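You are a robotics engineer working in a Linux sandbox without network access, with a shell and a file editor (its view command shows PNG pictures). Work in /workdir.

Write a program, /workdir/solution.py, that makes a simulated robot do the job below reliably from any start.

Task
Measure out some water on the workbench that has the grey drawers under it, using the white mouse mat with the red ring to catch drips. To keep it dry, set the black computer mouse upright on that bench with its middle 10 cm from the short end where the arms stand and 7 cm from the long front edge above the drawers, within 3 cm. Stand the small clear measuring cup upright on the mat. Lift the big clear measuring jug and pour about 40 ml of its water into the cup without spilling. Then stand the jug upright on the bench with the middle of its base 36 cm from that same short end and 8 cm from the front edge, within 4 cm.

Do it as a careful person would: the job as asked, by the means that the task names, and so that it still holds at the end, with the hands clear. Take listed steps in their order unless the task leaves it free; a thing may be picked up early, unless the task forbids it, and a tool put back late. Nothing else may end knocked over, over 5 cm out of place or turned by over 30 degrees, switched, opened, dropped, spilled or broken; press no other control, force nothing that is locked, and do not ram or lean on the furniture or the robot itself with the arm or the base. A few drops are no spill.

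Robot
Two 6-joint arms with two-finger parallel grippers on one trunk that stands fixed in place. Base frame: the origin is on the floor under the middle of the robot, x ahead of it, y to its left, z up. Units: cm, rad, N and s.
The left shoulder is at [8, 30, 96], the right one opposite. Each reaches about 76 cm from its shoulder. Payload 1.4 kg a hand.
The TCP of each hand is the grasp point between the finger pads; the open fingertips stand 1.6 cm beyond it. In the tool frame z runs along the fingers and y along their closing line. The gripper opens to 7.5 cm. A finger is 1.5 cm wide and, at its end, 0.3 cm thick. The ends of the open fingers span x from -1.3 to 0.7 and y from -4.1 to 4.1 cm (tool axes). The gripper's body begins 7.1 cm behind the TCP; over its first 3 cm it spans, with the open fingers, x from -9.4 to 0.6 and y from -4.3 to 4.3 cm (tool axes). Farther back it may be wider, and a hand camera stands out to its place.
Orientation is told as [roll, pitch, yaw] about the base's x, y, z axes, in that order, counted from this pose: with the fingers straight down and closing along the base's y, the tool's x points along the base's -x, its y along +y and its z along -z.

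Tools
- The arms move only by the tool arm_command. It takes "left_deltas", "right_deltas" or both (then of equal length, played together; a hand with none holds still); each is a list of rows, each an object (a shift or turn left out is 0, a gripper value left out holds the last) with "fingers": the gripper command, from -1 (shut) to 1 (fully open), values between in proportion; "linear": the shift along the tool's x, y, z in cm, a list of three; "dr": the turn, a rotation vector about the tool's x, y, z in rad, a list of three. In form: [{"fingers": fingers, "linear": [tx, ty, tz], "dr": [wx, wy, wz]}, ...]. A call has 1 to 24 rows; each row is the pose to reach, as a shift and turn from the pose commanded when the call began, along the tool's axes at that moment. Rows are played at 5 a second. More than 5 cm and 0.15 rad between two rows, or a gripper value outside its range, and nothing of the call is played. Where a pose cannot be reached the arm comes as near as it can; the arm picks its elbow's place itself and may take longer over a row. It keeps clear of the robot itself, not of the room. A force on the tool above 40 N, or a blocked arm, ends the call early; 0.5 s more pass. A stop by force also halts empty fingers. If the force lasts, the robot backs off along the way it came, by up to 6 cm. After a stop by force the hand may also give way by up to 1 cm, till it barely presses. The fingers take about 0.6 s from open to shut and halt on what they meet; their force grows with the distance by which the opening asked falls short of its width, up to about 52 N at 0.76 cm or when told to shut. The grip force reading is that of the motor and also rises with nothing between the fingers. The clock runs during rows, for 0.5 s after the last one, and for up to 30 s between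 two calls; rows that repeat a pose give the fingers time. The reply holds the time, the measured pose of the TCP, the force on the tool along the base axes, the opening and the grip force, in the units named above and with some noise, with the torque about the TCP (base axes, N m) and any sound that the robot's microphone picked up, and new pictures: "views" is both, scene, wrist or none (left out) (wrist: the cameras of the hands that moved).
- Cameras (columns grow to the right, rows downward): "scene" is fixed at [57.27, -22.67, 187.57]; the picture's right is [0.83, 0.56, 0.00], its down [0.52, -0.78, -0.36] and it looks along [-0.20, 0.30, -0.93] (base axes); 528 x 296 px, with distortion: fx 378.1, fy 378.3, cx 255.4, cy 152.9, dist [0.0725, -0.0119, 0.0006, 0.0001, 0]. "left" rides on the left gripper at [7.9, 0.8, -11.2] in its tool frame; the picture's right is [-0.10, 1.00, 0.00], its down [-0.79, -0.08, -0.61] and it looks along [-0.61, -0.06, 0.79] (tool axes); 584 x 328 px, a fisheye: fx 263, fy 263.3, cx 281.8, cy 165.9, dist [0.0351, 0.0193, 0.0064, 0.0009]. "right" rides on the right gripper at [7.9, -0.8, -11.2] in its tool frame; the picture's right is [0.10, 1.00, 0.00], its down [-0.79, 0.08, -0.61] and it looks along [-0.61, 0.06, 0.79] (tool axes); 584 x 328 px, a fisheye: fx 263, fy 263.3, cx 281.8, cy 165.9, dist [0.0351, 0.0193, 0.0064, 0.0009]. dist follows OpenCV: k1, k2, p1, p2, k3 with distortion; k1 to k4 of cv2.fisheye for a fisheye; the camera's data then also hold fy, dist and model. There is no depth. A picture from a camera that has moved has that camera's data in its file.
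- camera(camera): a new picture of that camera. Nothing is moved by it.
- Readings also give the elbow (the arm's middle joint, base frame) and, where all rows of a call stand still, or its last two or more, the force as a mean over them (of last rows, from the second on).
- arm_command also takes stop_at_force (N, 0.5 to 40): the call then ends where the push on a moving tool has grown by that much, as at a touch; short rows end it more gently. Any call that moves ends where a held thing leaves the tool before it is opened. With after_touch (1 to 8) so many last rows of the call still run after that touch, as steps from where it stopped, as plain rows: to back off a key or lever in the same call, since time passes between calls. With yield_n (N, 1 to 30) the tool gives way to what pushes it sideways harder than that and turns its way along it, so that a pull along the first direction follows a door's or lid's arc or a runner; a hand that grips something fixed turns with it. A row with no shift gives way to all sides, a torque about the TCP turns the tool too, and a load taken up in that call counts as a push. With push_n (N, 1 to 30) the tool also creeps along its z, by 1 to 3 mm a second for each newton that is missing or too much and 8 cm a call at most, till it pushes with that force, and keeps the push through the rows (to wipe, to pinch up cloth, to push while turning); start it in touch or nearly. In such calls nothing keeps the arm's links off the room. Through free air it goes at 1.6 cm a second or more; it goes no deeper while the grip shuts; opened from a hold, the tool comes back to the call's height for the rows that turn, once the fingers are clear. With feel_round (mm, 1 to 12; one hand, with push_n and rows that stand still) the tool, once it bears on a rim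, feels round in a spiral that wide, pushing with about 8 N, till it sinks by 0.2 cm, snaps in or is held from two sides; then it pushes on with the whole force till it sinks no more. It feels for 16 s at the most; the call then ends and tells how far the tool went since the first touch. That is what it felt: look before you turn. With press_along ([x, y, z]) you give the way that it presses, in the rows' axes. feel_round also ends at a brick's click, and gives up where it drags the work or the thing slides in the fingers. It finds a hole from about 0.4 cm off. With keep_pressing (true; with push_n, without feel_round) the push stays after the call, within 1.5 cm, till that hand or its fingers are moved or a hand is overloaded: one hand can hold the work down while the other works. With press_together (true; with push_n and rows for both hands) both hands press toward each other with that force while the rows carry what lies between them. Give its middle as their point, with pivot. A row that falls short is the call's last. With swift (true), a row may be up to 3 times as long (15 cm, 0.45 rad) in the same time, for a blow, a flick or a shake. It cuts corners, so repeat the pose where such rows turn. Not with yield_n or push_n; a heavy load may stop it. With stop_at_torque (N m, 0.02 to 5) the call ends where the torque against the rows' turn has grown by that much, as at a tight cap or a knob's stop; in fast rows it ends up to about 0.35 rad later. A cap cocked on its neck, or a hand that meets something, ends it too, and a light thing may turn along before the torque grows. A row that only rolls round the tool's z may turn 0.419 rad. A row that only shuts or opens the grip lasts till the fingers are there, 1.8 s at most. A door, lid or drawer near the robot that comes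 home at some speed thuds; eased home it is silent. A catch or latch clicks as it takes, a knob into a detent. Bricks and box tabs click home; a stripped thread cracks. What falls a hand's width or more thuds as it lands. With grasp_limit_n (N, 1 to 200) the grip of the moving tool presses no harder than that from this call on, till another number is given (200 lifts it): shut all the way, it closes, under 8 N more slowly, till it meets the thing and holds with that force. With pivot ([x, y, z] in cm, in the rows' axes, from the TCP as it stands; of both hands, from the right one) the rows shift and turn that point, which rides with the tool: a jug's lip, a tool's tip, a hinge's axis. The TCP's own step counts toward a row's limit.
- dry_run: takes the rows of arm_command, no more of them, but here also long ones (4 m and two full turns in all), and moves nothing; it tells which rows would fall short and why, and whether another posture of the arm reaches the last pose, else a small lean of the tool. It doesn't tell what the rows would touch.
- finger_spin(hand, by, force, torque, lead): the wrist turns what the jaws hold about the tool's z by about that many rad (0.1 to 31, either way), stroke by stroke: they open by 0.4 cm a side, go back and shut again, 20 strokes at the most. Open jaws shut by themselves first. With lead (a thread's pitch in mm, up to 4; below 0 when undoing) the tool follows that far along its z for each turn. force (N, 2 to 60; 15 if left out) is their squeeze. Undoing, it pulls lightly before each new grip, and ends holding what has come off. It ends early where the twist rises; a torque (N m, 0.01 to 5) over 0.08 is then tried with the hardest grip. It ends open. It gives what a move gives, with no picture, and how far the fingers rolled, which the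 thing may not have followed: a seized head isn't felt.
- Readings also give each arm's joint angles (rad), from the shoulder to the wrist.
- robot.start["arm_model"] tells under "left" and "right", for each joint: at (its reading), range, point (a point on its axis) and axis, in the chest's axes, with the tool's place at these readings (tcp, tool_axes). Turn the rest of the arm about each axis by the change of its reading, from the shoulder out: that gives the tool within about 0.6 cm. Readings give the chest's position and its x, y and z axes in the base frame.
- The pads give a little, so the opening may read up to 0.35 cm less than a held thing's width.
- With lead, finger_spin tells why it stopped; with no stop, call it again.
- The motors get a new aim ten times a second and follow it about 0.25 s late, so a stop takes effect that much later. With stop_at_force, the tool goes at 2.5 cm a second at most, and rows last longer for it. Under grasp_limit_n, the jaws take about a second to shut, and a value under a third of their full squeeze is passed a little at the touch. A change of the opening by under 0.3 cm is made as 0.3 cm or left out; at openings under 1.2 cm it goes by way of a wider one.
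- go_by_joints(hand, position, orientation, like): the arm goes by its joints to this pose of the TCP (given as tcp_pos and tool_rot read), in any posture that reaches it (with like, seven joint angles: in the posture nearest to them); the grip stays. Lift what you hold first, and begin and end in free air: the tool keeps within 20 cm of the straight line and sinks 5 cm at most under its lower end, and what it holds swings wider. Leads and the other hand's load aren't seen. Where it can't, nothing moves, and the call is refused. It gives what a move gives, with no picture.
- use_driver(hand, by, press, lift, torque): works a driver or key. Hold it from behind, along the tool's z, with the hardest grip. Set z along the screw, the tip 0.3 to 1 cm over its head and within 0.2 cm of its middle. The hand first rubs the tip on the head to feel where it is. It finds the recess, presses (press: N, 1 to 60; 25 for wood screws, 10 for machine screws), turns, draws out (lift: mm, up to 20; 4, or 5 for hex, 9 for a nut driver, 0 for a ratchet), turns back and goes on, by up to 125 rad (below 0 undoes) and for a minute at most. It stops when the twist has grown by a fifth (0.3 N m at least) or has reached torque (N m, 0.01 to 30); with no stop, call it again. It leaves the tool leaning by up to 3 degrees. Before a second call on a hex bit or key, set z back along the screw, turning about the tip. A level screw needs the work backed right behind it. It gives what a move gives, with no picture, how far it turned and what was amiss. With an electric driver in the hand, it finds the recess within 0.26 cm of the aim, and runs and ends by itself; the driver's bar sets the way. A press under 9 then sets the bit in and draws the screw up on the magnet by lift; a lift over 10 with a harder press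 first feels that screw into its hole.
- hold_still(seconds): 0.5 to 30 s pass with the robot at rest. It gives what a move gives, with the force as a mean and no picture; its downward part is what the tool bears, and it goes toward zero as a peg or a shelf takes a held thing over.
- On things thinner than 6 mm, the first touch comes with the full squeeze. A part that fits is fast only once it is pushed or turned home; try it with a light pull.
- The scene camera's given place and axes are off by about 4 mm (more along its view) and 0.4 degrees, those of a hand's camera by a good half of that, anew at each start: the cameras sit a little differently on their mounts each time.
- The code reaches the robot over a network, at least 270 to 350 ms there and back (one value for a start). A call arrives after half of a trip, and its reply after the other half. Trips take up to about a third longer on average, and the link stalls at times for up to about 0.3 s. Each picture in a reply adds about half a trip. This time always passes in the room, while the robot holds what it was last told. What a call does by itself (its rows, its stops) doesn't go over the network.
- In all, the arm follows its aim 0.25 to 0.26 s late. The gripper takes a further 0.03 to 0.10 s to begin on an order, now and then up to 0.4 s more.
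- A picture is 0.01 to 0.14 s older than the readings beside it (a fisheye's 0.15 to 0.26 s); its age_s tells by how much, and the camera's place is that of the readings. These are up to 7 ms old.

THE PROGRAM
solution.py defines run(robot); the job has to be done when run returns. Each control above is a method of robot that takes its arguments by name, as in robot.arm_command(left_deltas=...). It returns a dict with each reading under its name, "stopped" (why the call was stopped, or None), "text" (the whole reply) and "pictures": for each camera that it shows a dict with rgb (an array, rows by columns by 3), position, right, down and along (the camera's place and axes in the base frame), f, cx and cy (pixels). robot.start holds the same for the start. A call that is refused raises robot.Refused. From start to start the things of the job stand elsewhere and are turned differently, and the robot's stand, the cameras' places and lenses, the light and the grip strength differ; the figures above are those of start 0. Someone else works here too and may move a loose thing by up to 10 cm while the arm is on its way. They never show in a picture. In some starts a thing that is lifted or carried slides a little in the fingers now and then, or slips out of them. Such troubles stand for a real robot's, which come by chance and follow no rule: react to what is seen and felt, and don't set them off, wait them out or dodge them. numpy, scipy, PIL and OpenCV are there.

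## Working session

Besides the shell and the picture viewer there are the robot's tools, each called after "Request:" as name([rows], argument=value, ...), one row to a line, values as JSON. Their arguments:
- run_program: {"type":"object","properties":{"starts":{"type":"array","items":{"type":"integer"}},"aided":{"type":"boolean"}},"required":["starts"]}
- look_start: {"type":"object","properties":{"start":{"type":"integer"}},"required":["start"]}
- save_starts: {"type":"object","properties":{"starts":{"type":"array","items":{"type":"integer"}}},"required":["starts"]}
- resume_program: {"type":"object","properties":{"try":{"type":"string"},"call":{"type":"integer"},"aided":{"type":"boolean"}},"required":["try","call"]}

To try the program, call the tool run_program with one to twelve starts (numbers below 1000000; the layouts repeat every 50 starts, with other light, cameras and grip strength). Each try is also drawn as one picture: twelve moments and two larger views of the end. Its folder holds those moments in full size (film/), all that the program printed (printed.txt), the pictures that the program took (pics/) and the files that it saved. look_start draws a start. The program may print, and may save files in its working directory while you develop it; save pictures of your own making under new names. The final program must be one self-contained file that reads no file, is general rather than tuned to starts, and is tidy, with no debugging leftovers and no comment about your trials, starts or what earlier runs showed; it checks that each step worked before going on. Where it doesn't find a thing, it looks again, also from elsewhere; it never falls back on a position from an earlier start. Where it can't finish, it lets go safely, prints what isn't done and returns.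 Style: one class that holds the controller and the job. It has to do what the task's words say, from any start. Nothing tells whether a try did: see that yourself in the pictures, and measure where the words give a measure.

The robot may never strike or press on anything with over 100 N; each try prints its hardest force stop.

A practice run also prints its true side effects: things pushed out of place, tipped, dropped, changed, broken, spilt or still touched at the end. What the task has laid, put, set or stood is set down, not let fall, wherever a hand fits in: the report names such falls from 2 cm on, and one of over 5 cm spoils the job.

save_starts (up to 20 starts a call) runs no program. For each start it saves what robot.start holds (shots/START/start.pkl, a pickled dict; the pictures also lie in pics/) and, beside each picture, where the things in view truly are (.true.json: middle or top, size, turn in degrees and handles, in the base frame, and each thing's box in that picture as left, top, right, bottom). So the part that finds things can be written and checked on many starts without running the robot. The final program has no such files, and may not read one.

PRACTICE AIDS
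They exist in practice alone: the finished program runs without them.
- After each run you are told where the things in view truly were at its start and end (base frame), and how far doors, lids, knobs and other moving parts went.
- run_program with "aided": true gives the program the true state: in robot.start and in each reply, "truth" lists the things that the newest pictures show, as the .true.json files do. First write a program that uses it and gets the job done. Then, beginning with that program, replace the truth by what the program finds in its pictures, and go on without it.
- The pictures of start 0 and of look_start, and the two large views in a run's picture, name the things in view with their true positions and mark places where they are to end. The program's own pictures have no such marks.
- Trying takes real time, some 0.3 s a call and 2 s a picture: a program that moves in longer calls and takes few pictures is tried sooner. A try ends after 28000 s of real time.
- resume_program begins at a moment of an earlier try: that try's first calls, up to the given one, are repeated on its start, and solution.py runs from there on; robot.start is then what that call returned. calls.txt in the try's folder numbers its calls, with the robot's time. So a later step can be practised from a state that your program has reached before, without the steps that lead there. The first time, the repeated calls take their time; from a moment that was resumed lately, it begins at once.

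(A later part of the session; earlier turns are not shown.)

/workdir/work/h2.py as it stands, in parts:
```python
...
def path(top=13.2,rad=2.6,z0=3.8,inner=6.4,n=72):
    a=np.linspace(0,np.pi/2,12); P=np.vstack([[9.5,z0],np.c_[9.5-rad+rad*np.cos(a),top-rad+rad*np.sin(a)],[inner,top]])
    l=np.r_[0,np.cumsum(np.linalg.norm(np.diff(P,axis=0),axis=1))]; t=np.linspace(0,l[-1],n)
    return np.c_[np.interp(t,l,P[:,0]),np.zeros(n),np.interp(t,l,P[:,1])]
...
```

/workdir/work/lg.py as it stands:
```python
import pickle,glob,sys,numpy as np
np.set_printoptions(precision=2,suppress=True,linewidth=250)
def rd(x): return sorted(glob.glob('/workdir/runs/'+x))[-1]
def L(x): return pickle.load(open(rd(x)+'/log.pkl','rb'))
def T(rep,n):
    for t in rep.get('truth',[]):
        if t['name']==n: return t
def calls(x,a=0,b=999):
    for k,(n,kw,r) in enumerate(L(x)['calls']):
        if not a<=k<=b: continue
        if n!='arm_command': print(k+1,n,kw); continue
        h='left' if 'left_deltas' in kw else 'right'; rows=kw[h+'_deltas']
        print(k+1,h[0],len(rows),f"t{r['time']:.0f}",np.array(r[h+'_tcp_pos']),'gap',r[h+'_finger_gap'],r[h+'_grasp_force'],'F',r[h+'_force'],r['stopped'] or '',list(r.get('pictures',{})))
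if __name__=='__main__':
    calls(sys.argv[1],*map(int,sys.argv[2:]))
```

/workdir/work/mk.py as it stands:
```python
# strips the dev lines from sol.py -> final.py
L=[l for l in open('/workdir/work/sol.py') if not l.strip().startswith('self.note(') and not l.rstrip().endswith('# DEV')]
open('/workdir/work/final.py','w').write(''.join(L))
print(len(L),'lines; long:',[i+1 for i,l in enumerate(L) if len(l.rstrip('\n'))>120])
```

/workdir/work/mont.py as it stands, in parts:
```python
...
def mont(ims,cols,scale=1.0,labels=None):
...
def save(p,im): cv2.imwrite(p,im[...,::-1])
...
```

```bash
cd /workdir/work; sed -n 820,1231p final.py
```

```text
            if arm.tip[1] is not None:
                tip = unit((FINGERTIP - arm.mount[0] - errors[9:12]) @ rot(errors[12:]) @ arm.mount[1])
                parts.append((tip - arm.tip[1]) / 0.004)
            for q, p, R, weight in arm.sightings:
                eye, axes = self.camera_pose(arm, q, errors)
                parts.append(weight @ np.r_[p - eye, rotvec(R @ axes.T)])
            return np.concatenate(parts)

        best = least_squares(misfit, arm.errors / ERROR_SPREAD, loss="soft_l1", f_scale=3, max_nfev=12)
        arm.errors = best.x * ERROR_SPREAD

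    def look_at(self, arm, target, azimuth, distance, height, pitch, aside=0.0):
        """Look at a target with the camera this far before it and this high, the shut fingers turned aside.

        Where the arm needs it, the fingers lean more or turn toward the arm's line."""
        eye = np.r_[(target - distance * heading(azimuth))[:2], BENCH_Z + height]
        inward = np.sign(wrap(bearing(target - arm.points[0]) - azimuth - aside))
        for lean, turn in sorted(np.ndindex(6, 4), key=sum):
            R = tool_axes(azimuth + aside + 7 * DEG * inward * turn, pitch + 5 * DEG * lean)
            p = eye - R @ arm.mount[0]
            if self.slack(arm, [(p, R)]) > 0.05:
                arm.opening = 0.0
                self.travel(arm, p, R)
                return self.look(arm)
        raise RuntimeError("no pose was found to look from")

    # ---- The mouse and the cup ----

    def crowding(self, place, azimuth):
        """The share of the open fingers' way to this place that other things take up."""
        way = np.array([[x, side * y, 0] for x in np.arange(-4, 3.1, 0.5) for y in (3.5, 4.2, 4.9, 5.6)
                        for side in (-1, 1)]) @ rot(azimuth * UP).T + place
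        other = sample(self.map, self.wood, way) < 0.5
        return (other & self.on_bench(way, 1) & ~self.on_mat(way, -1)).mean()

    def plan_way(self, arm, place, azimuths, goal, height, least):
        """The fingers' azimuths at a thing's place and at its goal, and the steepest pitch that reaches both."""
        outward = bearing(goal - arm.points[0])
        for azimuth in azimuths:
            end = np.clip(azimuth, outward - 22 * DEG, outward + 22 * DEG)
            for pitch in np.arange(least, 58 * DEG, 3 * DEG):
                poses = [approach(point, angle, pitch, height + above, back)
                         for point, angle in ((place, azimuth), (goal, end))
                         for above, back in ((5.5, 7), (2, 0), (0, 0))]
                if self.slack(arm, poses) > 0.06:
                    return azimuth, end, pitch
        raise RuntimeError("no way was found to take the thing")

    def take(self, arm, place, azimuth, pitch, height, force, widths):
        """From just before a thing, put the fingers round it and lift it a little; tell how high up it is held."""
        for above, back, step, within, rounds in ((3.5, 4.5, 2.0, 0.3, 3), (1.2, 2, 1.2, 0.2, 3), (0, 0, 1.0, 0.25, 2)):
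            self.move(arm, *approach(place, azimuth, pitch, height + above, back), step=step)
            self.settle(arm, within, rounds)
        self.grip(arm, 0, force)
        self.check_held(arm, widths)
        held = self.pose(arm)[0][2] - place[2]
        self.move(arm, *approach(place, azimuth, pitch, height + 1.4), step=0.8)
        self.settle(arm, 0.4)
        self.check_held(arm, widths)
        return held

    def put(self, arm, goal, azimuth, pitch, held, widths):
        """Carry the held thing to its goal, lower it till it stands and let go."""
        self.move(arm, *approach(goal, azimuth, pitch, held + 1.4), step=1.6, turn=0.06)
        self.check_held(arm, widths)
        self.settle(arm, 0.3)
        self.lower(arm, *approach(goal, azimuth, pitch, held))
        self.check_held(arm, widths)
        self.let_go(arm)

    def spot_mouse(self, views, centre, half):
        """How well the mouse fits within `half` of `centre`, its place and its long axis."""
        _, place, angle = search(views, MOUSE, "black", centre, half, 0.8, np.arange(-90, 90, 20) * DEG, self.on_bench)
        return search(views, MOUSE, "black", self.footing(place), 1.2, 0.15, angle + np.arange(-15, 16, 3) * DEG)

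    def shift_mouse(self, arm, within=1.3):
        """Tell whether the mouse stands at its goal; if not, move it there."""
        self.survey(arm)
        goal, height = self.bench_point(*MOUSE_GOAL), 2.3
        fit, self.mouse, _ = self.spot_mouse([self.scene], self.bench_point(28, 20), 28)
        if fit > 0.2 and np.linalg.norm((self.mouse - goal)[:2]) < within:
            return True
        target = self.mouse if fit > 0.15 else (self.mat + goal) / 2
        outward = bearing(target - arm.points[0])
        view = self.look_at(arm, target, outward + 15 * DEG * (self.attempt % 2), 27, 20, 25 * DEG, 20 * DEG)
        fit, place, angle = self.spot_mouse([self.scene, view], target, 3 if fit > 0.2 else 20)
        if fit < 0.2:
            raise RuntimeError("the mouse was not found")
        lengthwise = outward + wrap(2 * (angle - outward)) / 2
        azimuth, end, pitch = self.plan_way(arm, place, [lengthwise], goal, height, 30 * DEG)
        arm.opening = WIDEST
        self.travel(arm, *approach(place, azimuth, pitch, height + 5.5, 7))
        fit, near, _ = search([self.look(arm)], MOUSE, "black", place, 1.5, 0.1, [azimuth])
        if fit < 0.25 or abs(near - place).max() > 1.4:
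            raise RuntimeError("the mouse is not where it was")
        place = near - 0.7 * heading(azimuth) * ((near - place) @ heading(azimuth))
        held = self.take(arm, place, azimuth, pitch, height, 20, MOUSE_WIDTHS)
        self.put(arm, goal, end, pitch, held, MOUSE_WIDTHS)
        return False

    def spot_cup(self, arm):
        """The cup's place, from two views of the hand and the scene view."""
        def free(points):
            return self.on_bench(points, 1.0) & (np.linalg.norm(points - self.mouse, axis=1) > 5)

        aims = ((12, -8), (23, 12)) if self.attempt % 2 else ((17, 8), (27, -12))
        views = [self.look_at(arm, self.bench_point(9, inward), self.front + turn * DEG, 24, 20, 35 * DEG)
                 for inward, turn in aims] + [self.scene]
        _, place, _ = search(views, CUP, "wall", self.bench_point(18, 22), 22, 0.5, allowed=free, spare=1)
        fit, place, _ = search(views, CUP, "wall", self.footing(place), 0.9, 0.15, spare=1)
        if fit < 0.2:
            raise RuntimeError("the cup was not found")
        return place

    def shift_cup(self, arm):
        """Stand the cup in the middle of the mat, and tell whether it is seen there."""
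        self.survey(arm)
        place, height = self.spot_cup(arm), 3.1
        if np.linalg.norm(place - self.mat) < 2.5:
            return self.watch_cup(arm, place)
        outward = bearing(place - arm.points[0])
        ways = sorted((self.crowding(place, outward + turn) + 0.02 * abs(turn), outward + turn)
                      for turn in np.arange(-75, 76, 15) * DEG)
        azimuths = [azimuth for cost, azimuth in ways if cost < 0.3]
        azimuth, end, pitch = self.plan_way(arm, place, azimuths, self.mat, height, 35 * DEG)
        arm.opening = WIDEST
        self.travel(arm, *approach(place, azimuth, pitch, height + 5, 7.5))
        fit, near, _ = search([self.look(arm)], CUP, "wall", place, 1.5, 0.1)
        if fit < 0.22 or abs(near - place).max() > 1.4:
            raise RuntimeError("the cup is not where it was")
        held = self.take(arm, near, azimuth, pitch, height, 10, CUP_WIDTHS)
        self.put(arm, self.mat, end, pitch, held, CUP_WIDTHS)
        return self.watch_cup(arm, self.mat)

    def watch_cup(self, arm, place):
        """Set the hand's camera before the cup, and tell whether that stands well within the mat's ring."""
        self.watch = self.look_at(arm, place, self.front + 10 * DEG, 20, 10.5, 45 * DEG, -27 * DEG)
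        self.watch_read = make_view(self.reply["pictures"][arm.name])
        fit, self.cup, _ = search([self.watch], CUP, "wall", place, 2, 0.1)
        ring, middle = find_ring(self.watch)
        return fit > 0.27 and ring > 0.3 and np.linalg.norm(self.cup - middle) < 3.5

    def glance(self):
        """A new view from the resting hand that watches the cup."""
        view = make_view(self.robot.camera(camera=self.right.name)["pictures"][self.right.name])
        turn = self.watch.R @ self.watch_read.R.T
        view.p, view.R = self.watch.p + turn @ (view.p - self.watch_read.p), turn @ view.R
        return view

    def cup_stands(self, view):
        fit, place, _ = search([view], CUP, "wall", self.cup, 2, 0.1)
        return fit > 0.2 and np.linalg.norm(place - self.cup) < 1.0

    # ---- The jug ----

    def spot_jug(self, arm):
        """The jug's foot, the direction of its spout and the height of its water, from four views of the hand."""
        def free(points):
            return self.on_bench(points, 4) & (np.linalg.norm(points - self.cup, axis=1) > 8)

        across = self.front - 90 * DEG + 7 * DEG * (self.attempt % 2)
        target = self.bench_point(40, 16) if self.attempt % 2 else self.bench_point(44, 9)
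        wide = self.look_at(arm, target, across + 55 * DEG, 32, 27, 25 * DEG, -20 * DEG)
        middle = self.bench_point(44, 14)
        fit, foot, _ = search([self.scene, wide], water_disc(5), "water", middle, 26, 0.6, allowed=free)
        if fit < 0.3:
            raise RuntimeError("the jug was not found")
        aims = (42, 30, 20, 40, -25), (22, 28, 17, 45, 28), (0, 27, 14, 52, 33)
        views = [self.look_at(arm, foot, across + turn * DEG, distance, height, pitch * DEG, aside * DEG)
                 for turn, distance, height, pitch, aside in aims]
        _, foot, _ = search(views, JUG, "water", foot, 4, 0.5)
        levels = np.arange(2, 11, 0.1)
        for _ in range(2):
            level = levels[np.argmax([search(views, water_disc(z), "water", foot, 0, 0.1)[0] for z in levels])]
            fit, foot, _ = search(views, water_disc(level), "water", foot, 0.6, 0.1)
        angles = np.arange(-180, 180) * DEG
        scores = np.mean([handle_scores(view, foot, angles) for view in views + [wide]], 0)
        if fit < 0.6 or scores.max() < 0.2:
            raise RuntimeError("the jug is not where it was")
        return foot, wrap(angles[scores.argmax()] + np.pi), level

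    def plan_grip(self, arm, foot, spout, side):
        """The pose in which the hand grips the jug's handle from the side, as low as its camera allows."""
        ways = [(pitch, skew) for pitch in range(74, 93, 2) for skew in (3, 0)]
        for pitch, skew in sorted(ways, key=lambda way: way[0] - 2 * way[1]):
            azimuth = spout - side * (90 - skew) * DEG
            R = tool_axes(azimuth, pitch * DEG)
            bar = foot - (HANDLE_REACH + 0.15) * heading(spout) + 0.2 * heading(azimuth)
            height = 0.9 - CAMERA_CORNER @ R[2]
            if not self.on_bench(bar - 8.5 * heading(azimuth), 0):
                height = min(height, 7.5)
            p = bar + height * UP
            if self.slack(arm, [(p - 7 * heading(azimuth), R), (p, R), (p + 3 * UP, R)]) > 0.04:
                return p, R
        raise RuntimeError("the jug's handle is out of reach")

    def take_jug(self, arm):
        """Grip the jug's handle and lift it a little."""
        self.bare = self.glance(), self.scene
        foot, spout, self.level = self.spot_jug(arm)
        stayed, self.jug = self.jug is not None and np.linalg.norm(foot - self.jug) < 0.8, foot
        side = np.sign(wrap(spout - bearing(foot - arm.points[0])))
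        p, R = self.plan_grip(arm, foot, spout, side)
        arm.opening = 3.3
        for back, step, within in ((7, 2.0, 0.5), (3.5, 1.0, 0.2), (1.2, 0.8, 0.2), (0, 0.8, 0.25)):
            self.move(arm, p - back * unit(R[:, 2] * [1, 1, 0]), R, step=step)
            self.settle(arm, within)
            if back > 3:
                fit, near, _ = search([self.look_scene()], water_disc(self.level), "water", foot, 3, 0.15)
                if not (np.linalg.norm(near - foot) < 0.8 if fit > 0.35 else stayed):
                    raise RuntimeError("the jug is not where it was")
        self.grip(arm, 0)
        self.check_held(arm, HANDLE_WIDTHS)
        p, R = self.pose(arm)
        gripped = (foot - p) @ R, R.T @ jug_axes(spout, 0)
        arm.load = SimpleNamespace(gripped=gripped, p=gripped[0], R=gripped[1], slip=np.zeros(6), side=side,
                                   volume=JUG_CELL * (JUG_CELLS[:, 2] < self.level).sum())
        self.send(arm, [self.aim(arm, arm.goal, share) for share in np.linspace(0.1, 0.9, 8)])
        self.move(arm, p + 2.5 * UP, R, step=0.5)
        self.settle(arm, 0.5)

    def jug_goal(self):
        """The jug's goal, shifted a little along the front edge where its base would else rest on the mat."""
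        spots = [self.bench_point(JUG_GOAL[0] + shift, JUG_GOAL[1]) for shift in np.linspace(0, 1.8, 19)]
        return next((spot for spot in spots if not self.on_mat(spot, -JUG_BASE - 0.4)), spots[-1])

    def stand_pose(self, load, height):
        """The TCP's pose with the jug upright over its goal, the handle along the front edge."""
        R = jug_axes(self.front + (0 if load.side > 0 else np.pi), 0)
        return hand_for(load, self.jug_goal() + height * UP, R)

    def pour_pose(self, load, spout, tilt):
        """The TCP's pose with the jug's lip over the cup, as low as the jug's foot allows.

        A slow stream bends back under the lip, so at full tilt the lip lies a little beyond the cup's middle."""
        R = jug_axes(spout, tilt)
        drop = (JUG_LIP - [JUG_BASE, 0, 0]) @ R[2]
        clear = np.interp(tilt / DEG, [25, 42, 50], [4.5, 3.0, 1.0])
        beyond = np.interp(tilt / DEG, [0, 25, 35, 50], [-6, -1.8, -0.6, 0.8])
        lip = self.cup + beyond * heading(spout) + max(drop + clear, 7.3) * UP
        return hand_for(load, lip - R @ JUG_LIP, R)

    def track_jug(self, arm):
        """Correct the held jug's pose by sight, as it may have slid; tell whether it was seen and the cup stands."""
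        self.check_held(arm, (HANDLE_WIDTHS[0], WIDEST))
        views, load = (self.glance(), self.look_scene()), arm.load
        pairs = list(zip(views, self.bare))
        p, axes = self.pose(arm)
        gripped = p, p + axes @ load.gripped[0], axes @ load.gripped[1]
        found = []
        for lean in (0, -26, -17, -8, 8, 17, 26):
            _, slip = fit_jug(pairs, *gripped, load.volume, np.array([0, 0, -0.08 * abs(lean), lean * DEG, 0, 0]))
            found.append(fit_jug(pairs, *gripped, load.volume, slip))
        score, slip = max(found, key=lambda item: item[0])
        if score < 18:
            return False
        foot, R = slid(*gripped, slip)
        load.p, load.R, load.slip = (foot - p) @ axes, axes.T @ R, slip
        return self.cup_stands(views[0])

    def check_jug(self, arm):
        """Make sure that it is safe to pour on; a jug that has slid far is better set down and gripped anew."""
        if not self.track_jug(arm):
            raise RuntimeError("the jug or the cup is not where it should be")
        sink, lean = abs(arm.load.slip[2:4])
        if (sink > 2.0 or lean > 9 * DEG) and self.regrips < 2:
            self.regrips += 1
            raise RuntimeError("the jug has slid in the fingers")

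    def tilt_jug(self, arm, end, step, still=0):
        tilts, self.tilt = np.linspace(self.tilt, end, int(abs(end - self.tilt) / step) + 2)[1:], end
        self.follow(arm, [self.pour_pose(arm.load, self.spout, tilt) for tilt in tilts], still)

    def gauge(self):
        """Read how much water the cup holds."""
        self.poured = cup_volume(water_level(self.glance(), self.empty, self.cup))

    def trickle(self, arm, limit):
        """Tip the jug on, little by little, till the cup will hold enough once the stream has ended."""
        history = [(self.reply["time"], self.poured)]
        while self.tilt < limit and len(history) < 60:
            then, earlier = history[max(len(history) - 3, 0)]
            rate = max(self.poured - earlier, 0) / max(self.reply["time"] - then, 1)
            if self.poured + STREAM_LAG * rate > WANTED_ML - 1.5:
                break
            slow = rate < np.clip((WANTED_ML - self.poured) / 6, 1.3, 4)
            self.tilt_jug(arm, self.tilt + slow * (0.35 if self.poured < 3 else 0.22) * DEG, DEG)
            self.gauge()
            history.append((self.reply["time"], self.poured))

    def pour(self, arm):
        """Bring the jug's lip over the cup, tip it to the brim, and trickle till the calm water is high enough."""
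        load, before = arm.load, self.poured
        self.move(arm, *self.stand_pose(load, 4.5), step=1.2, turn=0.04)
        self.settle(arm, 0.5)
        self.check_jug(arm)
        spouts = self.front + (np.arange(-35, 1, 5) if load.side > 0 else np.arange(-115, -175, -5)) * DEG
        self.spout = max(spouts, key=lambda spout: min(0.15, self.slack(
            arm, [self.pour_pose(load, spout, tilt * DEG) for tilt in (0, 25, 45, 65)])))
        brim = brim_tilt(load.volume)
        limit = brim + 9 * DEG
        self.move(arm, *self.pour_pose(load, self.spout, 0), step=1.5, turn=0.05)
        for short, step in ((22, 2), (11, 1.5), (5, 1)):
            self.tilt_jug(arm, brim - short * DEG, step * DEG)
            self.settle(arm, 0.35)
            self.check_jug(arm)
        self.tilt_jug(arm, brim - 1.5 * DEG, 0.5 * DEG)
        self.settle(arm, 0.25)
        if self.poured < 5:
            self.empty = self.glance()
        for _ in range(3):
            self.trickle(arm, limit)
            tilt = self.tilt
            self.tilt_jug(arm, tilt - 5 * DEG, 3 * DEG, still=10)
            self.gauge()
            if self.poured > WANTED_ML - 3.5 or tilt >= limit:
                break
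            self.tilt_jug(arm, tilt - DEG, 0.6 * DEG)
        load.volume -= self.poured - before

    def put_jug(self, arm):
        """Stand the jug at its goal, if the hand still holds it, and let go."""
        if self.gap(arm) > HANDLE_WIDTHS[0]:
            if self.tilt:
                self.tilt_jug(arm, 0, 2.5 * DEG)
            self.move(arm, *self.stand_pose(arm.load, 4.5), step=1.5, turn=0.05)
            self.settle(arm, 0.5)
            self.track_jug(arm)
            for height in (4.5, 1.8):
                self.move(arm, *self.stand_pose(arm.load, height), step=1.0, turn=0.04)
            self.settle(arm, 0.4)
            self.lower(arm, *self.stand_pose(arm.load, -0.2))
            self.send(arm, [self.aim(arm, arm.goal, share) for share in np.linspace(0.9, 0, 10)])
        arm.load, self.tilt = None, 0.0
        self.let_go(arm)

    def measure_out(self, arm):
        """Tell whether the cup stands on the mat with its water; if not, pour it."""
        if not self.cup_stands(self.glance()):
            if not self.persist(self.shift_cup, self.right):
                raise RuntimeError("the cup could not be put back on the mat")
            self.look_scene()
        if self.poured > WANTED_ML - 6:
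            return True
        self.take_jug(arm)
        self.pour(arm)
        self.put_jug(arm)
        return False

    def shift_jug(self, arm):
        """Tell whether the jug stands at its goal; if not, move it there."""
        goal = self.jug_goal()
        fit, foot, _ = search([self.scene], water_disc(self.level - 0.4), "water", goal, 2.5, 0.15)
        if fit > 0.35 and np.linalg.norm(foot - goal) < 1.7:
            return True
        foot, _, _ = self.spot_jug(arm)
        if np.linalg.norm(foot - goal) < 1.7:
            return True
        self.take_jug(arm)
        self.put_jug(arm)
        return False

    # ---- The job ----

    def persist(self, step, arm):
        """Run a step, each time after a fresh look at the bench, till it finds its work done; tell whether it did."""
        self.reason = "it did not stay as it was left"
        for attempt in range(ATTEMPTS):
            self.attempt = attempt
            try:
                self.park(arm)
                self.look_scene()
                if step(arm):
                    return True
            except self.troubles as trouble:
                self.reason = str(trouble)
                self.back_off(arm)
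        return False

    def back_off(self, arm):
        """Set down the jug if the hand has it, let go and draw the hand back."""
        for _ in range(3):
            with suppress(*self.troubles):
                if arm.load is None:
                    self.let_go(arm)
                else:
                    self.put_jug(arm)
                return

    def run(self):
        steps = [("setting the mouse aside", self.shift_mouse, self.left),
                 ("standing the cup on the mat", self.shift_cup, self.right),
                 ("pouring the water", self.measure_out, self.left),
                 ("standing the jug at its place", self.shift_jug, self.left),
                 ("checking the mouse's place", partial(self.shift_mouse, within=2.0), self.left)]
        with suppress(*self.troubles):
            self.survey()
        with suppress(*self.troubles):
            self.park(self.right)
        while steps and self.persist(*steps[0][1:]):
            steps.pop(0)
        for arm in (self.left, self.right):
            with suppress(*self.troubles):
                self.park(arm)
        if steps:
            print(f"Not done: {', '.join(name for name, _, _ in steps)} ({self.reason}).")
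        else:
            print(f"Done: about {self.poured:.0f} ml are in the cup.")


def run(robot):
    Job(robot).run()
```

```bash
cd /workdir/work; cat sp.py; cat sm.py; cat pud.py; ls ..; ls ../runs 2>/dev/null | tail -15; cat devsol.py; cat wrap.py
```

```text
from lg import *; from mont import *
r=sys.argv[1]; G=L(r); ims=[];lab=[]
for k in map(int,sys.argv[2:]):
    for n,p in G['calls'][k-1][2]['pictures'].items():
        im=p['rgb']; ims.append(im[::-1,::-1] if n!='scene' else im); lab.append(f'{k} {n}')
save('a.png',mont(ims,3,1,lab))
from lg import *; import os
DEG=np.pi/180
for d in sorted(sum((glob.glob('/workdir/runs/'+x) for x in sys.argv[1:]),[])):
    r=os.path.basename(d); N=L(r)['notes']; f=lambda k,i=2:[n[i] for n in N if n[1]==k]
    lo=lambda k,i=2: '%.2f'%min(f(k,i) or [9])
    print(r[9:],'mouse',lo('mouse'),lo('mouse near'),'cup',lo('cup'),lo('cup near'),lo('watch'),lo('cup stands'),'jug',lo('jug wide'),lo('jug'),lo('jug',5),lo('jug near'),lo('jug stands'),'trk %d'%min([max(x) for x in f('track',3)] or [0]),'agree',min([x or 0 for x in f('look',3)]),'miss %.1f'%max(f('miss') or [0]),np.round(f('calm')),[x[:22] for x in f('trouble')])
from lg import *; from sol import *; from lp import full; from mont import *; import os
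ims=[];lab=[]
for d in sorted(sum((glob.glob('/workdir/runs/'+x) for x in sys.argv[1:]),[])):
    r=os.path.basename(d); N=L(r)['notes']
    try: a=full([n for n in N if n[1]=='after'][-1][2]); b=full([n for n in N if n[1]=='track'][0][-1][0]); cup=[n for n in N if n[1]=='watch'][-1][3]
    except IndexError: continue
    g=np.arange(-9,9,0.08); az=bearing(cup-a.p)
    A,B=(top_view(v,cv2.GaussianBlur(v.log,(0,0),0.7),cup,az,g[::-1],g) for v in(a,b)); D=np.nan_to_num(A-B); D-=np.median(D,(0,1))
    ims.append(np.clip(128+400*D,0,255).astype(np.uint8)); lab.append(r[9:])
save('a.png',mont(ims,6,1,lab))
pics
runs
shots
solution.py
start0
work
026_start325
026_start326
026_start328
026_start329
026_start330
027_start321
027_start325
027_start332
027_start333
027_start334
027_start335
027_start336
027_start338
027_start340
027_start341
import sys; sys.path.insert(0,'/workdir/work'); import wrap
def run(robot): wrap.go(robot)
import pickle,traceback,time,numpy as np,sol
from types import SimpleNamespace
np.set_printoptions(precision=2,suppress=True,linewidth=250)
class Proxy:
    """logs calls; replays the first n calls from an earlier log"""
    def __init__(s,robot,old=None,n=0):
        s.r=robot; s.old=old; s.n=n; s.calls=[]; s.start=old['start'] if old else robot.start
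        s.Refused=getattr(robot,'Refused',RuntimeError)
    def __getattr__(s,name):
        def f(**kw):
            k=len(s.calls)
            if k<s.n:
                assert s.old['calls'][k][0]==name,(k,name,s.old['calls'][k][0]); rep=s.old['calls'][k][2]
            elif s.r is None: raise StopIteration
            else: rep=getattr(s.r,name)(**kw)
            s.calls.append((name,kw,rep)); return rep
        return f
def isview(x): return isinstance(x,SimpleNamespace) and hasattr(x,'rgb')
def strip(x):
    if isview(x): return SimpleNamespace(**{k:v for k,v in vars(x).items() if k not in('log','lit')})
    if isinstance(x,(list,tuple)): return type(x)(strip(y) for y in x)
    if isinstance(x,SimpleNamespace): return SimpleNamespace(**vars(x))
    return x
def fmt(x):
    if isview(x): return ''
    if isinstance(x,(list,tuple)): return ' '.join(fmt(y) for y in x)
    if isinstance(x,SimpleNamespace): return ''
    if isinstance(x,np.ndarray) and x.ndim>1: return ''
    if isinstance(x,(float,np.floating)): return f'{x:.2f}'
    return str(x)
def go(robot,old=None,n=0,cls=None,save=True):
    if old: old=pickle.load(open(f'/workdir/runs/{old}/log.pkl','rb'))
    P=Proxy(robot,old,n); notes=[]; lines=[]
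    class J(cls or sol.Job):
        def note(s,*a):
            notes.append((len(P.calls),)+strip(a))
            if a[0]!='errors': lines.append(f"{len(P.calls)} t{s.reply.get('time',0):.0f} "+fmt(a))
    j=None
    try: j=J(P); j.run()
    except StopIteration: pass
    except Exception: lines.append(traceback.format_exc()); print(lines[-1][-150:])
    if save:
        open('notes.txt','w').write('\n'.join(lines)+'\n')
        pickle.dump(dict(start=P.start,calls=P.calls,notes=notes),open('log.pkl','wb'))
    return j,notes,lines
```

```bash
cd /workdir/work; grep -n "note(" sol.py; for r in 027_start340 027_start341 027_start338; do echo == $r; grep -E "gauge|calm|brim|pour|trouble" ../runs/$r/notes.txt | cut -c1-110 | tail -60; done
```

```text
682:            miss > 0.5 and self.note("miss", miss, p)  # DEV
760:        self.note("mat", fit, mat, angle / DEG)
764:            self.note("mat", fit, mat, angle / DEG)
815:        self.note("look", arm.name, getattr(view, "agree", None), view.p - guess[0], rotvec(view.R @ guess[1].T) / DEG, view)
836:        self.note("errors", arm.name, arm.errors)
881:        self.note("taken", self.gap(arm), self.pose(arm)[0] - place)
895:        self.note("put", self.gap(arm), self.pose(arm)[0] - goal, held)
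903:        self.note("mouse", found[0], found[1], found[2] / DEG)
924:        self.note("mouse near", fit, near - place)
942:        self.note("cup", fit, place, None, views)
958:        self.note("cup way", azimuth / DEG, outward / DEG, pitch / DEG, self.crowding(place, azimuth))
962:        self.note("cup near", fit, near - place)
975:        self.note("watch", fit, self.cup, self.cup - place, ring, middle - self.mat, self.watch)
987:        self.note("cup stands", fit, place - self.cup)
1002:        self.note("jug wide", fit, foot, self.scene, wide)
1015:        self.note("jug", fit, foot, level, scores.max(), angles[scores.argmax()] / DEG, views)
1032:                self.note("grip plan", pitch, skew, height)
1049:                self.note("jug near", fit, near - foot)
1058:        self.note("jug taken", self.gap(arm), p, arm.load)
1096:        self.note("track", self.tilt / DEG, np.array([f[0] for f in found]).round(), slip[:3], slip[3:] / DEG, SimpleNamespace(gripped=gripped, volume=load.volume, slip=slip), views, self.bare)
1119:        self.note("gauge", 0, self.poured, self.tilt / DEG)
1145:        self.note("brim", brim / DEG, self.spout / DEG)
1155:        self.note("empty", self.empty, self.cup)
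1161:            self.note("calm", self.poured)
1180:            self.note("jug put", self.pose(arm), arm.trim / DEG)
1201:        self.note("jug stands", fit, foot - goal)
1224:                self.note("trouble", str(trouble), type(trouble).__name__)
== 027_start340
83 t141 trouble the jug has slid in the fingers RuntimeError
129 t217 brim 54.00 10.25
150 t249 gauge 0 0.00 52.85
152 t250 gauge 0 0.00 53.20
154 t252 gauge 0 0.00 53.55
156 t254 gauge 0 0.00 53.90
158 t255 gauge 0 0.00 54.25
160 t257 gauge 0 0.00 54.60
162 t258 gauge 0 0.00 54.95
164 t260 gauge 0 0.00 55.30
166 t261 gauge 0 0.00 55.65
168 t263 gauge 0 0.00 56.00
170 t264 gauge 0 0.00 56.35
172 t266 gauge 0 0.00 56.70
174 t268 gauge 0 0.00 57.05
176 t269 gauge 0 0.00 57.40
178 t271 gauge 0 0.00 57.75
180 t272 gauge 0 0.00 58.10
182 t274 gauge 0 5.87 58.45
184 t275 gauge 0 7.36 58.67
186 t277 gauge 0 21.23 58.89
188 t278 gauge 0 27.65 58.89
190 t280 gauge 0 26.03 58.89
192 t281 gauge 0 29.28 59.11
194 t283 gauge 0 30.10 59.33
196 t284 gauge 0 36.75 59.55
198 t288 gauge 0 41.85 54.55
198 t288 calm 41.85
== 027_start341
90 t151 brim 55.50 9.25
108 t180 gauge 0 0.00 54.35
110 t181 gauge 0 0.00 54.70
112 t183 gauge 0 0.00 55.05
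114 t185 gauge 0 0.00 55.40
116 t186 gauge 0 0.00 55.75
118 t188 gauge 0 0.00 56.10
120 t190 gauge 0 0.00 56.45
122 t191 gauge 0 0.00 56.80
124 t193 gauge 0 0.00 57.15
126 t194 gauge 0 0.00 57.50
128 t196 gauge 0 0.00 57.85
130 t198 gauge 0 1.45 58.20
132 t199 gauge 0 10.37 58.55
134 t201 gauge 0 17.29 58.77
136 t202 gauge 0 20.44 58.77
138 t204 gauge 0 23.62 58.99
140 t206 gauge 0 28.47 59.21
142 t207 gauge 0 30.10 59.21
144 t209 gauge 0 30.93 59.21
146 t211 gauge 0 33.41 59.43
148 t212 gauge 0 33.41 59.65
150 t214 gauge 0 41.85 59.87
152 t218 gauge 0 43.57 54.87
152 t218 calm 43.57
== 027_start338
89 t149 brim 54.25 10.00
104 t173 gauge 0 0.00 53.10
106 t175 gauge 0 0.00 53.45
108 t176 gauge 0 0.00 53.80
110 t178 gauge 0 0.00 54.15
112 t180 gauge 0 0.00 54.50
114 t181 gauge 0 0.00 54.85
116 t183 gauge 0 0.00 55.20
118 t184 gauge 0 0.00 55.55
120 t186 gauge 0 0.00 55.90
122 t187 gauge 0 0.00 56.25
124 t189 gauge 0 0.00 56.60
126 t190 gauge 0 0.00 56.95
128 t192 gauge 0 5.13 57.30
130 t194 gauge 0 10.37 57.52
132 t195 gauge 0 22.82 57.74
134 t197 gauge 0 22.82 57.74
136 t198 gauge 0 26.84 57.74
138 t200 gauge 0 26.84 57.96
140 t202 gauge 0 29.28 58.18
142 t203 gauge 0 34.24 58.40
144 t205 gauge 0 41.00 58.40
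146 t208 gauge 0 42.71 53.40
146 t208 calm 42.71
```

```bash
cd /workdir/work; cat > wet.py <<'E'
from lg import *; from mont import *; import os,cv2
ims=[];lab=[]
for d in sorted(sum((glob.glob('/workdir/runs/'+x) for x in sys.argv[1:]),[])):
    r=os.path.basename(d); G=L(r)
    N=G['notes']
    ks=[n[0] for n in N if n[1]=='calm']
    if not ks: continue
    p=G['calls'][ks[-1]-1][2]['pictures']['right']['rgb'][::-1,::-1]
    ims.append(np.ascontiguousarray(p)); lab.append(r)
save('a.png',mont(ims,3,1,lab))
E
rm -f a.png; python wet.py '027_*'; ls -la a.png
```

```text
-rw-r--r-- 1 agent agent 3194210 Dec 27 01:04 a.png
```

View /workdir/work/a.png

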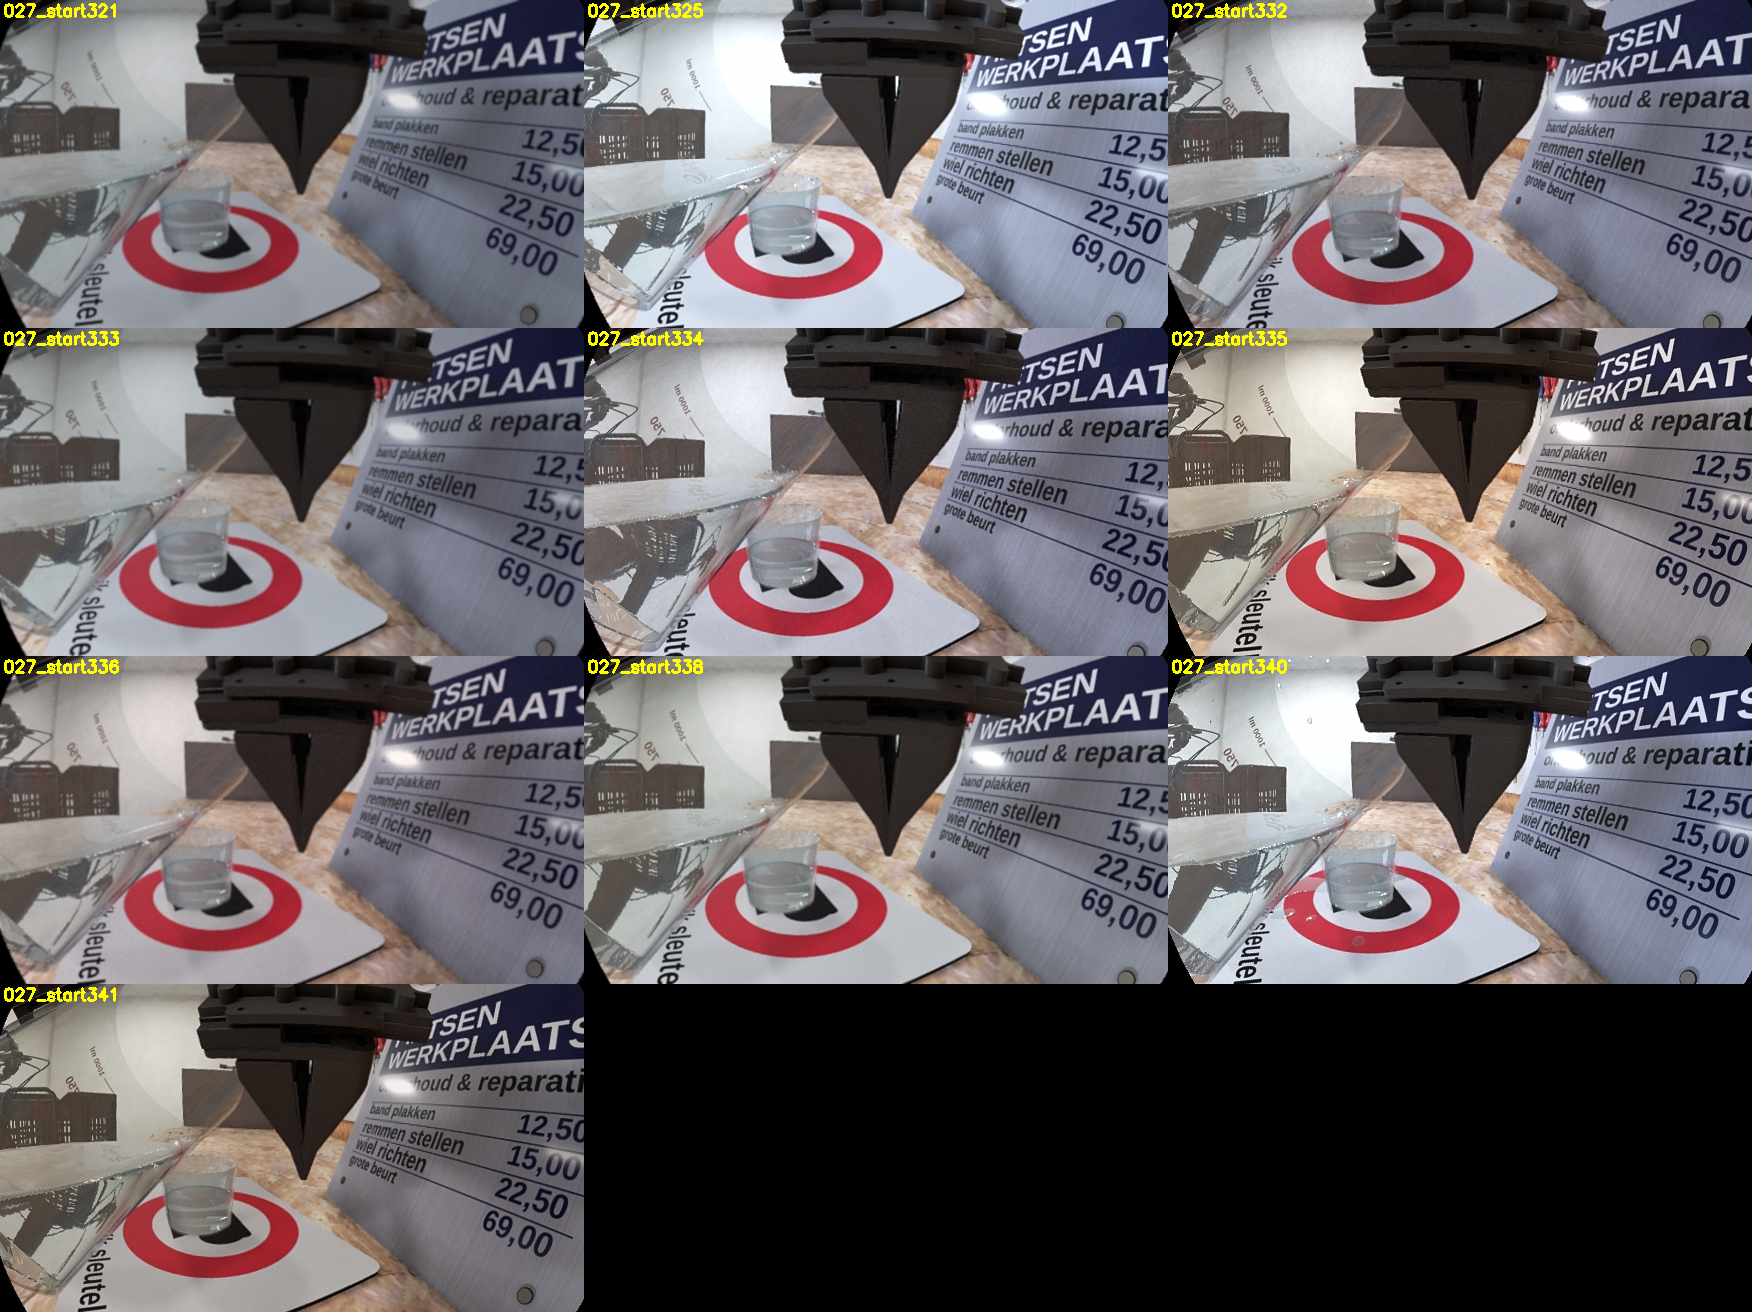

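```bash
cd /workdir/work; cat sl.py; python sl.py '02[0-7]_*' 2>&1 | tail -50
```

```text
from lg import *; from sol import *; import os
for d in sorted(sum((glob.glob('/workdir/runs/'+x) for x in sys.argv[1:]),[])):
    r=os.path.basename(d); G=L(r); N=G['notes']; j=Job.__new__(Job); j.robot=SimpleNamespace(start=G['start']); j.reply=G['start']; arm=j.make_arm('left')
    for tk in [n for n in N if n[1]=='jug taken']:
        arm.errors=[n for n in N if n[1]=='errors' and n[2]=='left' and n[0]<=tk[0]][-1][3]; end=min([n[0] for n in N if n[1]=='jug put' and n[0]>tk[0]] or [999]); last=None; t0=G['calls'][tk[0]-1][2]['time']; ev=[]
        for k in range(tk[0]-8,min(end,len(G['calls']))):
            rep=G['calls'][k][2]
            if 'left_joint angles' in rep: j.reply=rep
            J=T(rep,'measuring jug')
            if k>=tk[0] and J:
                p,R=j.pose(arm); c=(np.array(J['centre'])-p)@R; t=rep.get('time',j.reply['time'])-t0
                if last is not None and np.linalg.norm(c-last[0])>0.6: ev.append('%.0f-%.0fs tilt%d %s'%(last[1],t,J['tilt'],c-last[0]))
                last=c,t
        if ev: print(r,tk[0],ev)
020_start15 83 ['5-8s tilt3 [1.14 0.03 0.27]']
020_start15 139 ['8-13s tilt3 [1.12 0.25 0.24]']
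020_start39 87 ['73-79s tilt1 [ 0.5  -0.47 -0.05]', '79-83s tilt0 [-0.3  -0.64  0.2 ]']
020_start46 97 ['10-17s tilt2 [0.01 0.63 0.23]', '84-90s tilt1 [-0.18 -0.62 -0.23]']
020_start8 79 ['6-9s tilt1 [ 0.55 -0.09 -0.8 ]', '67-72s tilt2 [ 0.37 -0.74  0.05]']
021_start10 83 ['9-15s tilt0 [ 0.36  0.15 -0.58]', '15-19s tilt32 [-0.65  0.09  0.07]', '76-82s tilt1 [ 0.96 -0.18  0.32]', '82-86s tilt1 [-0.33 -0.32  0.58]']
021_start20 83 ['69-75s tilt1 [ 0.29 -0.62  0.05]', '82-84s tilt0 [ 0.34  0.08 -0.76]']
021_start27 81 ['8-15s tilt1 [ 0.38  0.31 -1.24]', '64-70s tilt4 [1.14 0.24 0.67]', '70-76s tilt4 [-0.23 -0.57  1.19]']
022_start101 108 ['8-10s tilt2 [ 0.53  0.1  -0.77]', '82-88s tilt2 [ 0.01 -0.62 -0.14]']
022_start106 76 ['5-8s tilt3 [0.48 0.08 0.5 ]', '10-17s tilt1 [0.53 0.2  0.47]', '74-80s tilt2 [ 0.51 -0.27 -0.19]']
022_start107 84 ['15-19s tilt34 [0.5  0.33 0.39]', '68-74s tilt2 [-0.49 -1.08 -0.23]']
022_start109 75 ['72-78s tilt1 [-0.12 -0.74 -0.05]']
022_start111 99 ['76-82s tilt1 [ 0.5  -0.29  0.16]']
022_start113 86 ['68-74s tilt1 [ 0.3  -0.92  0.03]']
022_start137 77 ['73-78s tilt2 [0.51 0.26 0.18]']
022_start148 83 ['5-9s tilt3 [ 0.67 -0.01 -0.7 ]', '76-82s tilt2 [0.66 0.27 0.18]', '82-88s tilt1 [-0.29 -0.21  0.57]']
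Traceback (most recent call last):
  File "/workdir/work/sl.py", line 3, in <module>
    r=os.path.basename(d); G=L(r); N=G['notes']; j=Job.__new__(Job); j.robot=SimpleNamespace(start=G['start']); j.reply=G['start']; arm=j.make_arm('left')
                             ~^^^
  File "/workdir/work/lg.py", line 4, in L
    def L(x): return pickle.load(open(rd(x)+'/log.pkl','rb'))
                                 ~~~~^^^^^^^^^^^^^^^^^^^^^^^
FileNotFoundError: [Errno 2] No such file or directory: '/workdir/runs/023_start17/log.pkl'
```

```bash
cd /workdir/work; python mk.py; cp final.py ../solution.py; python -m pyflakes ../solution.py 2>&1 | head; python -c "import ast;ast.parse(open('../solution.py').read())"
```

```text
1231 lines; long: []
python3.13: No module named pyflakes
```

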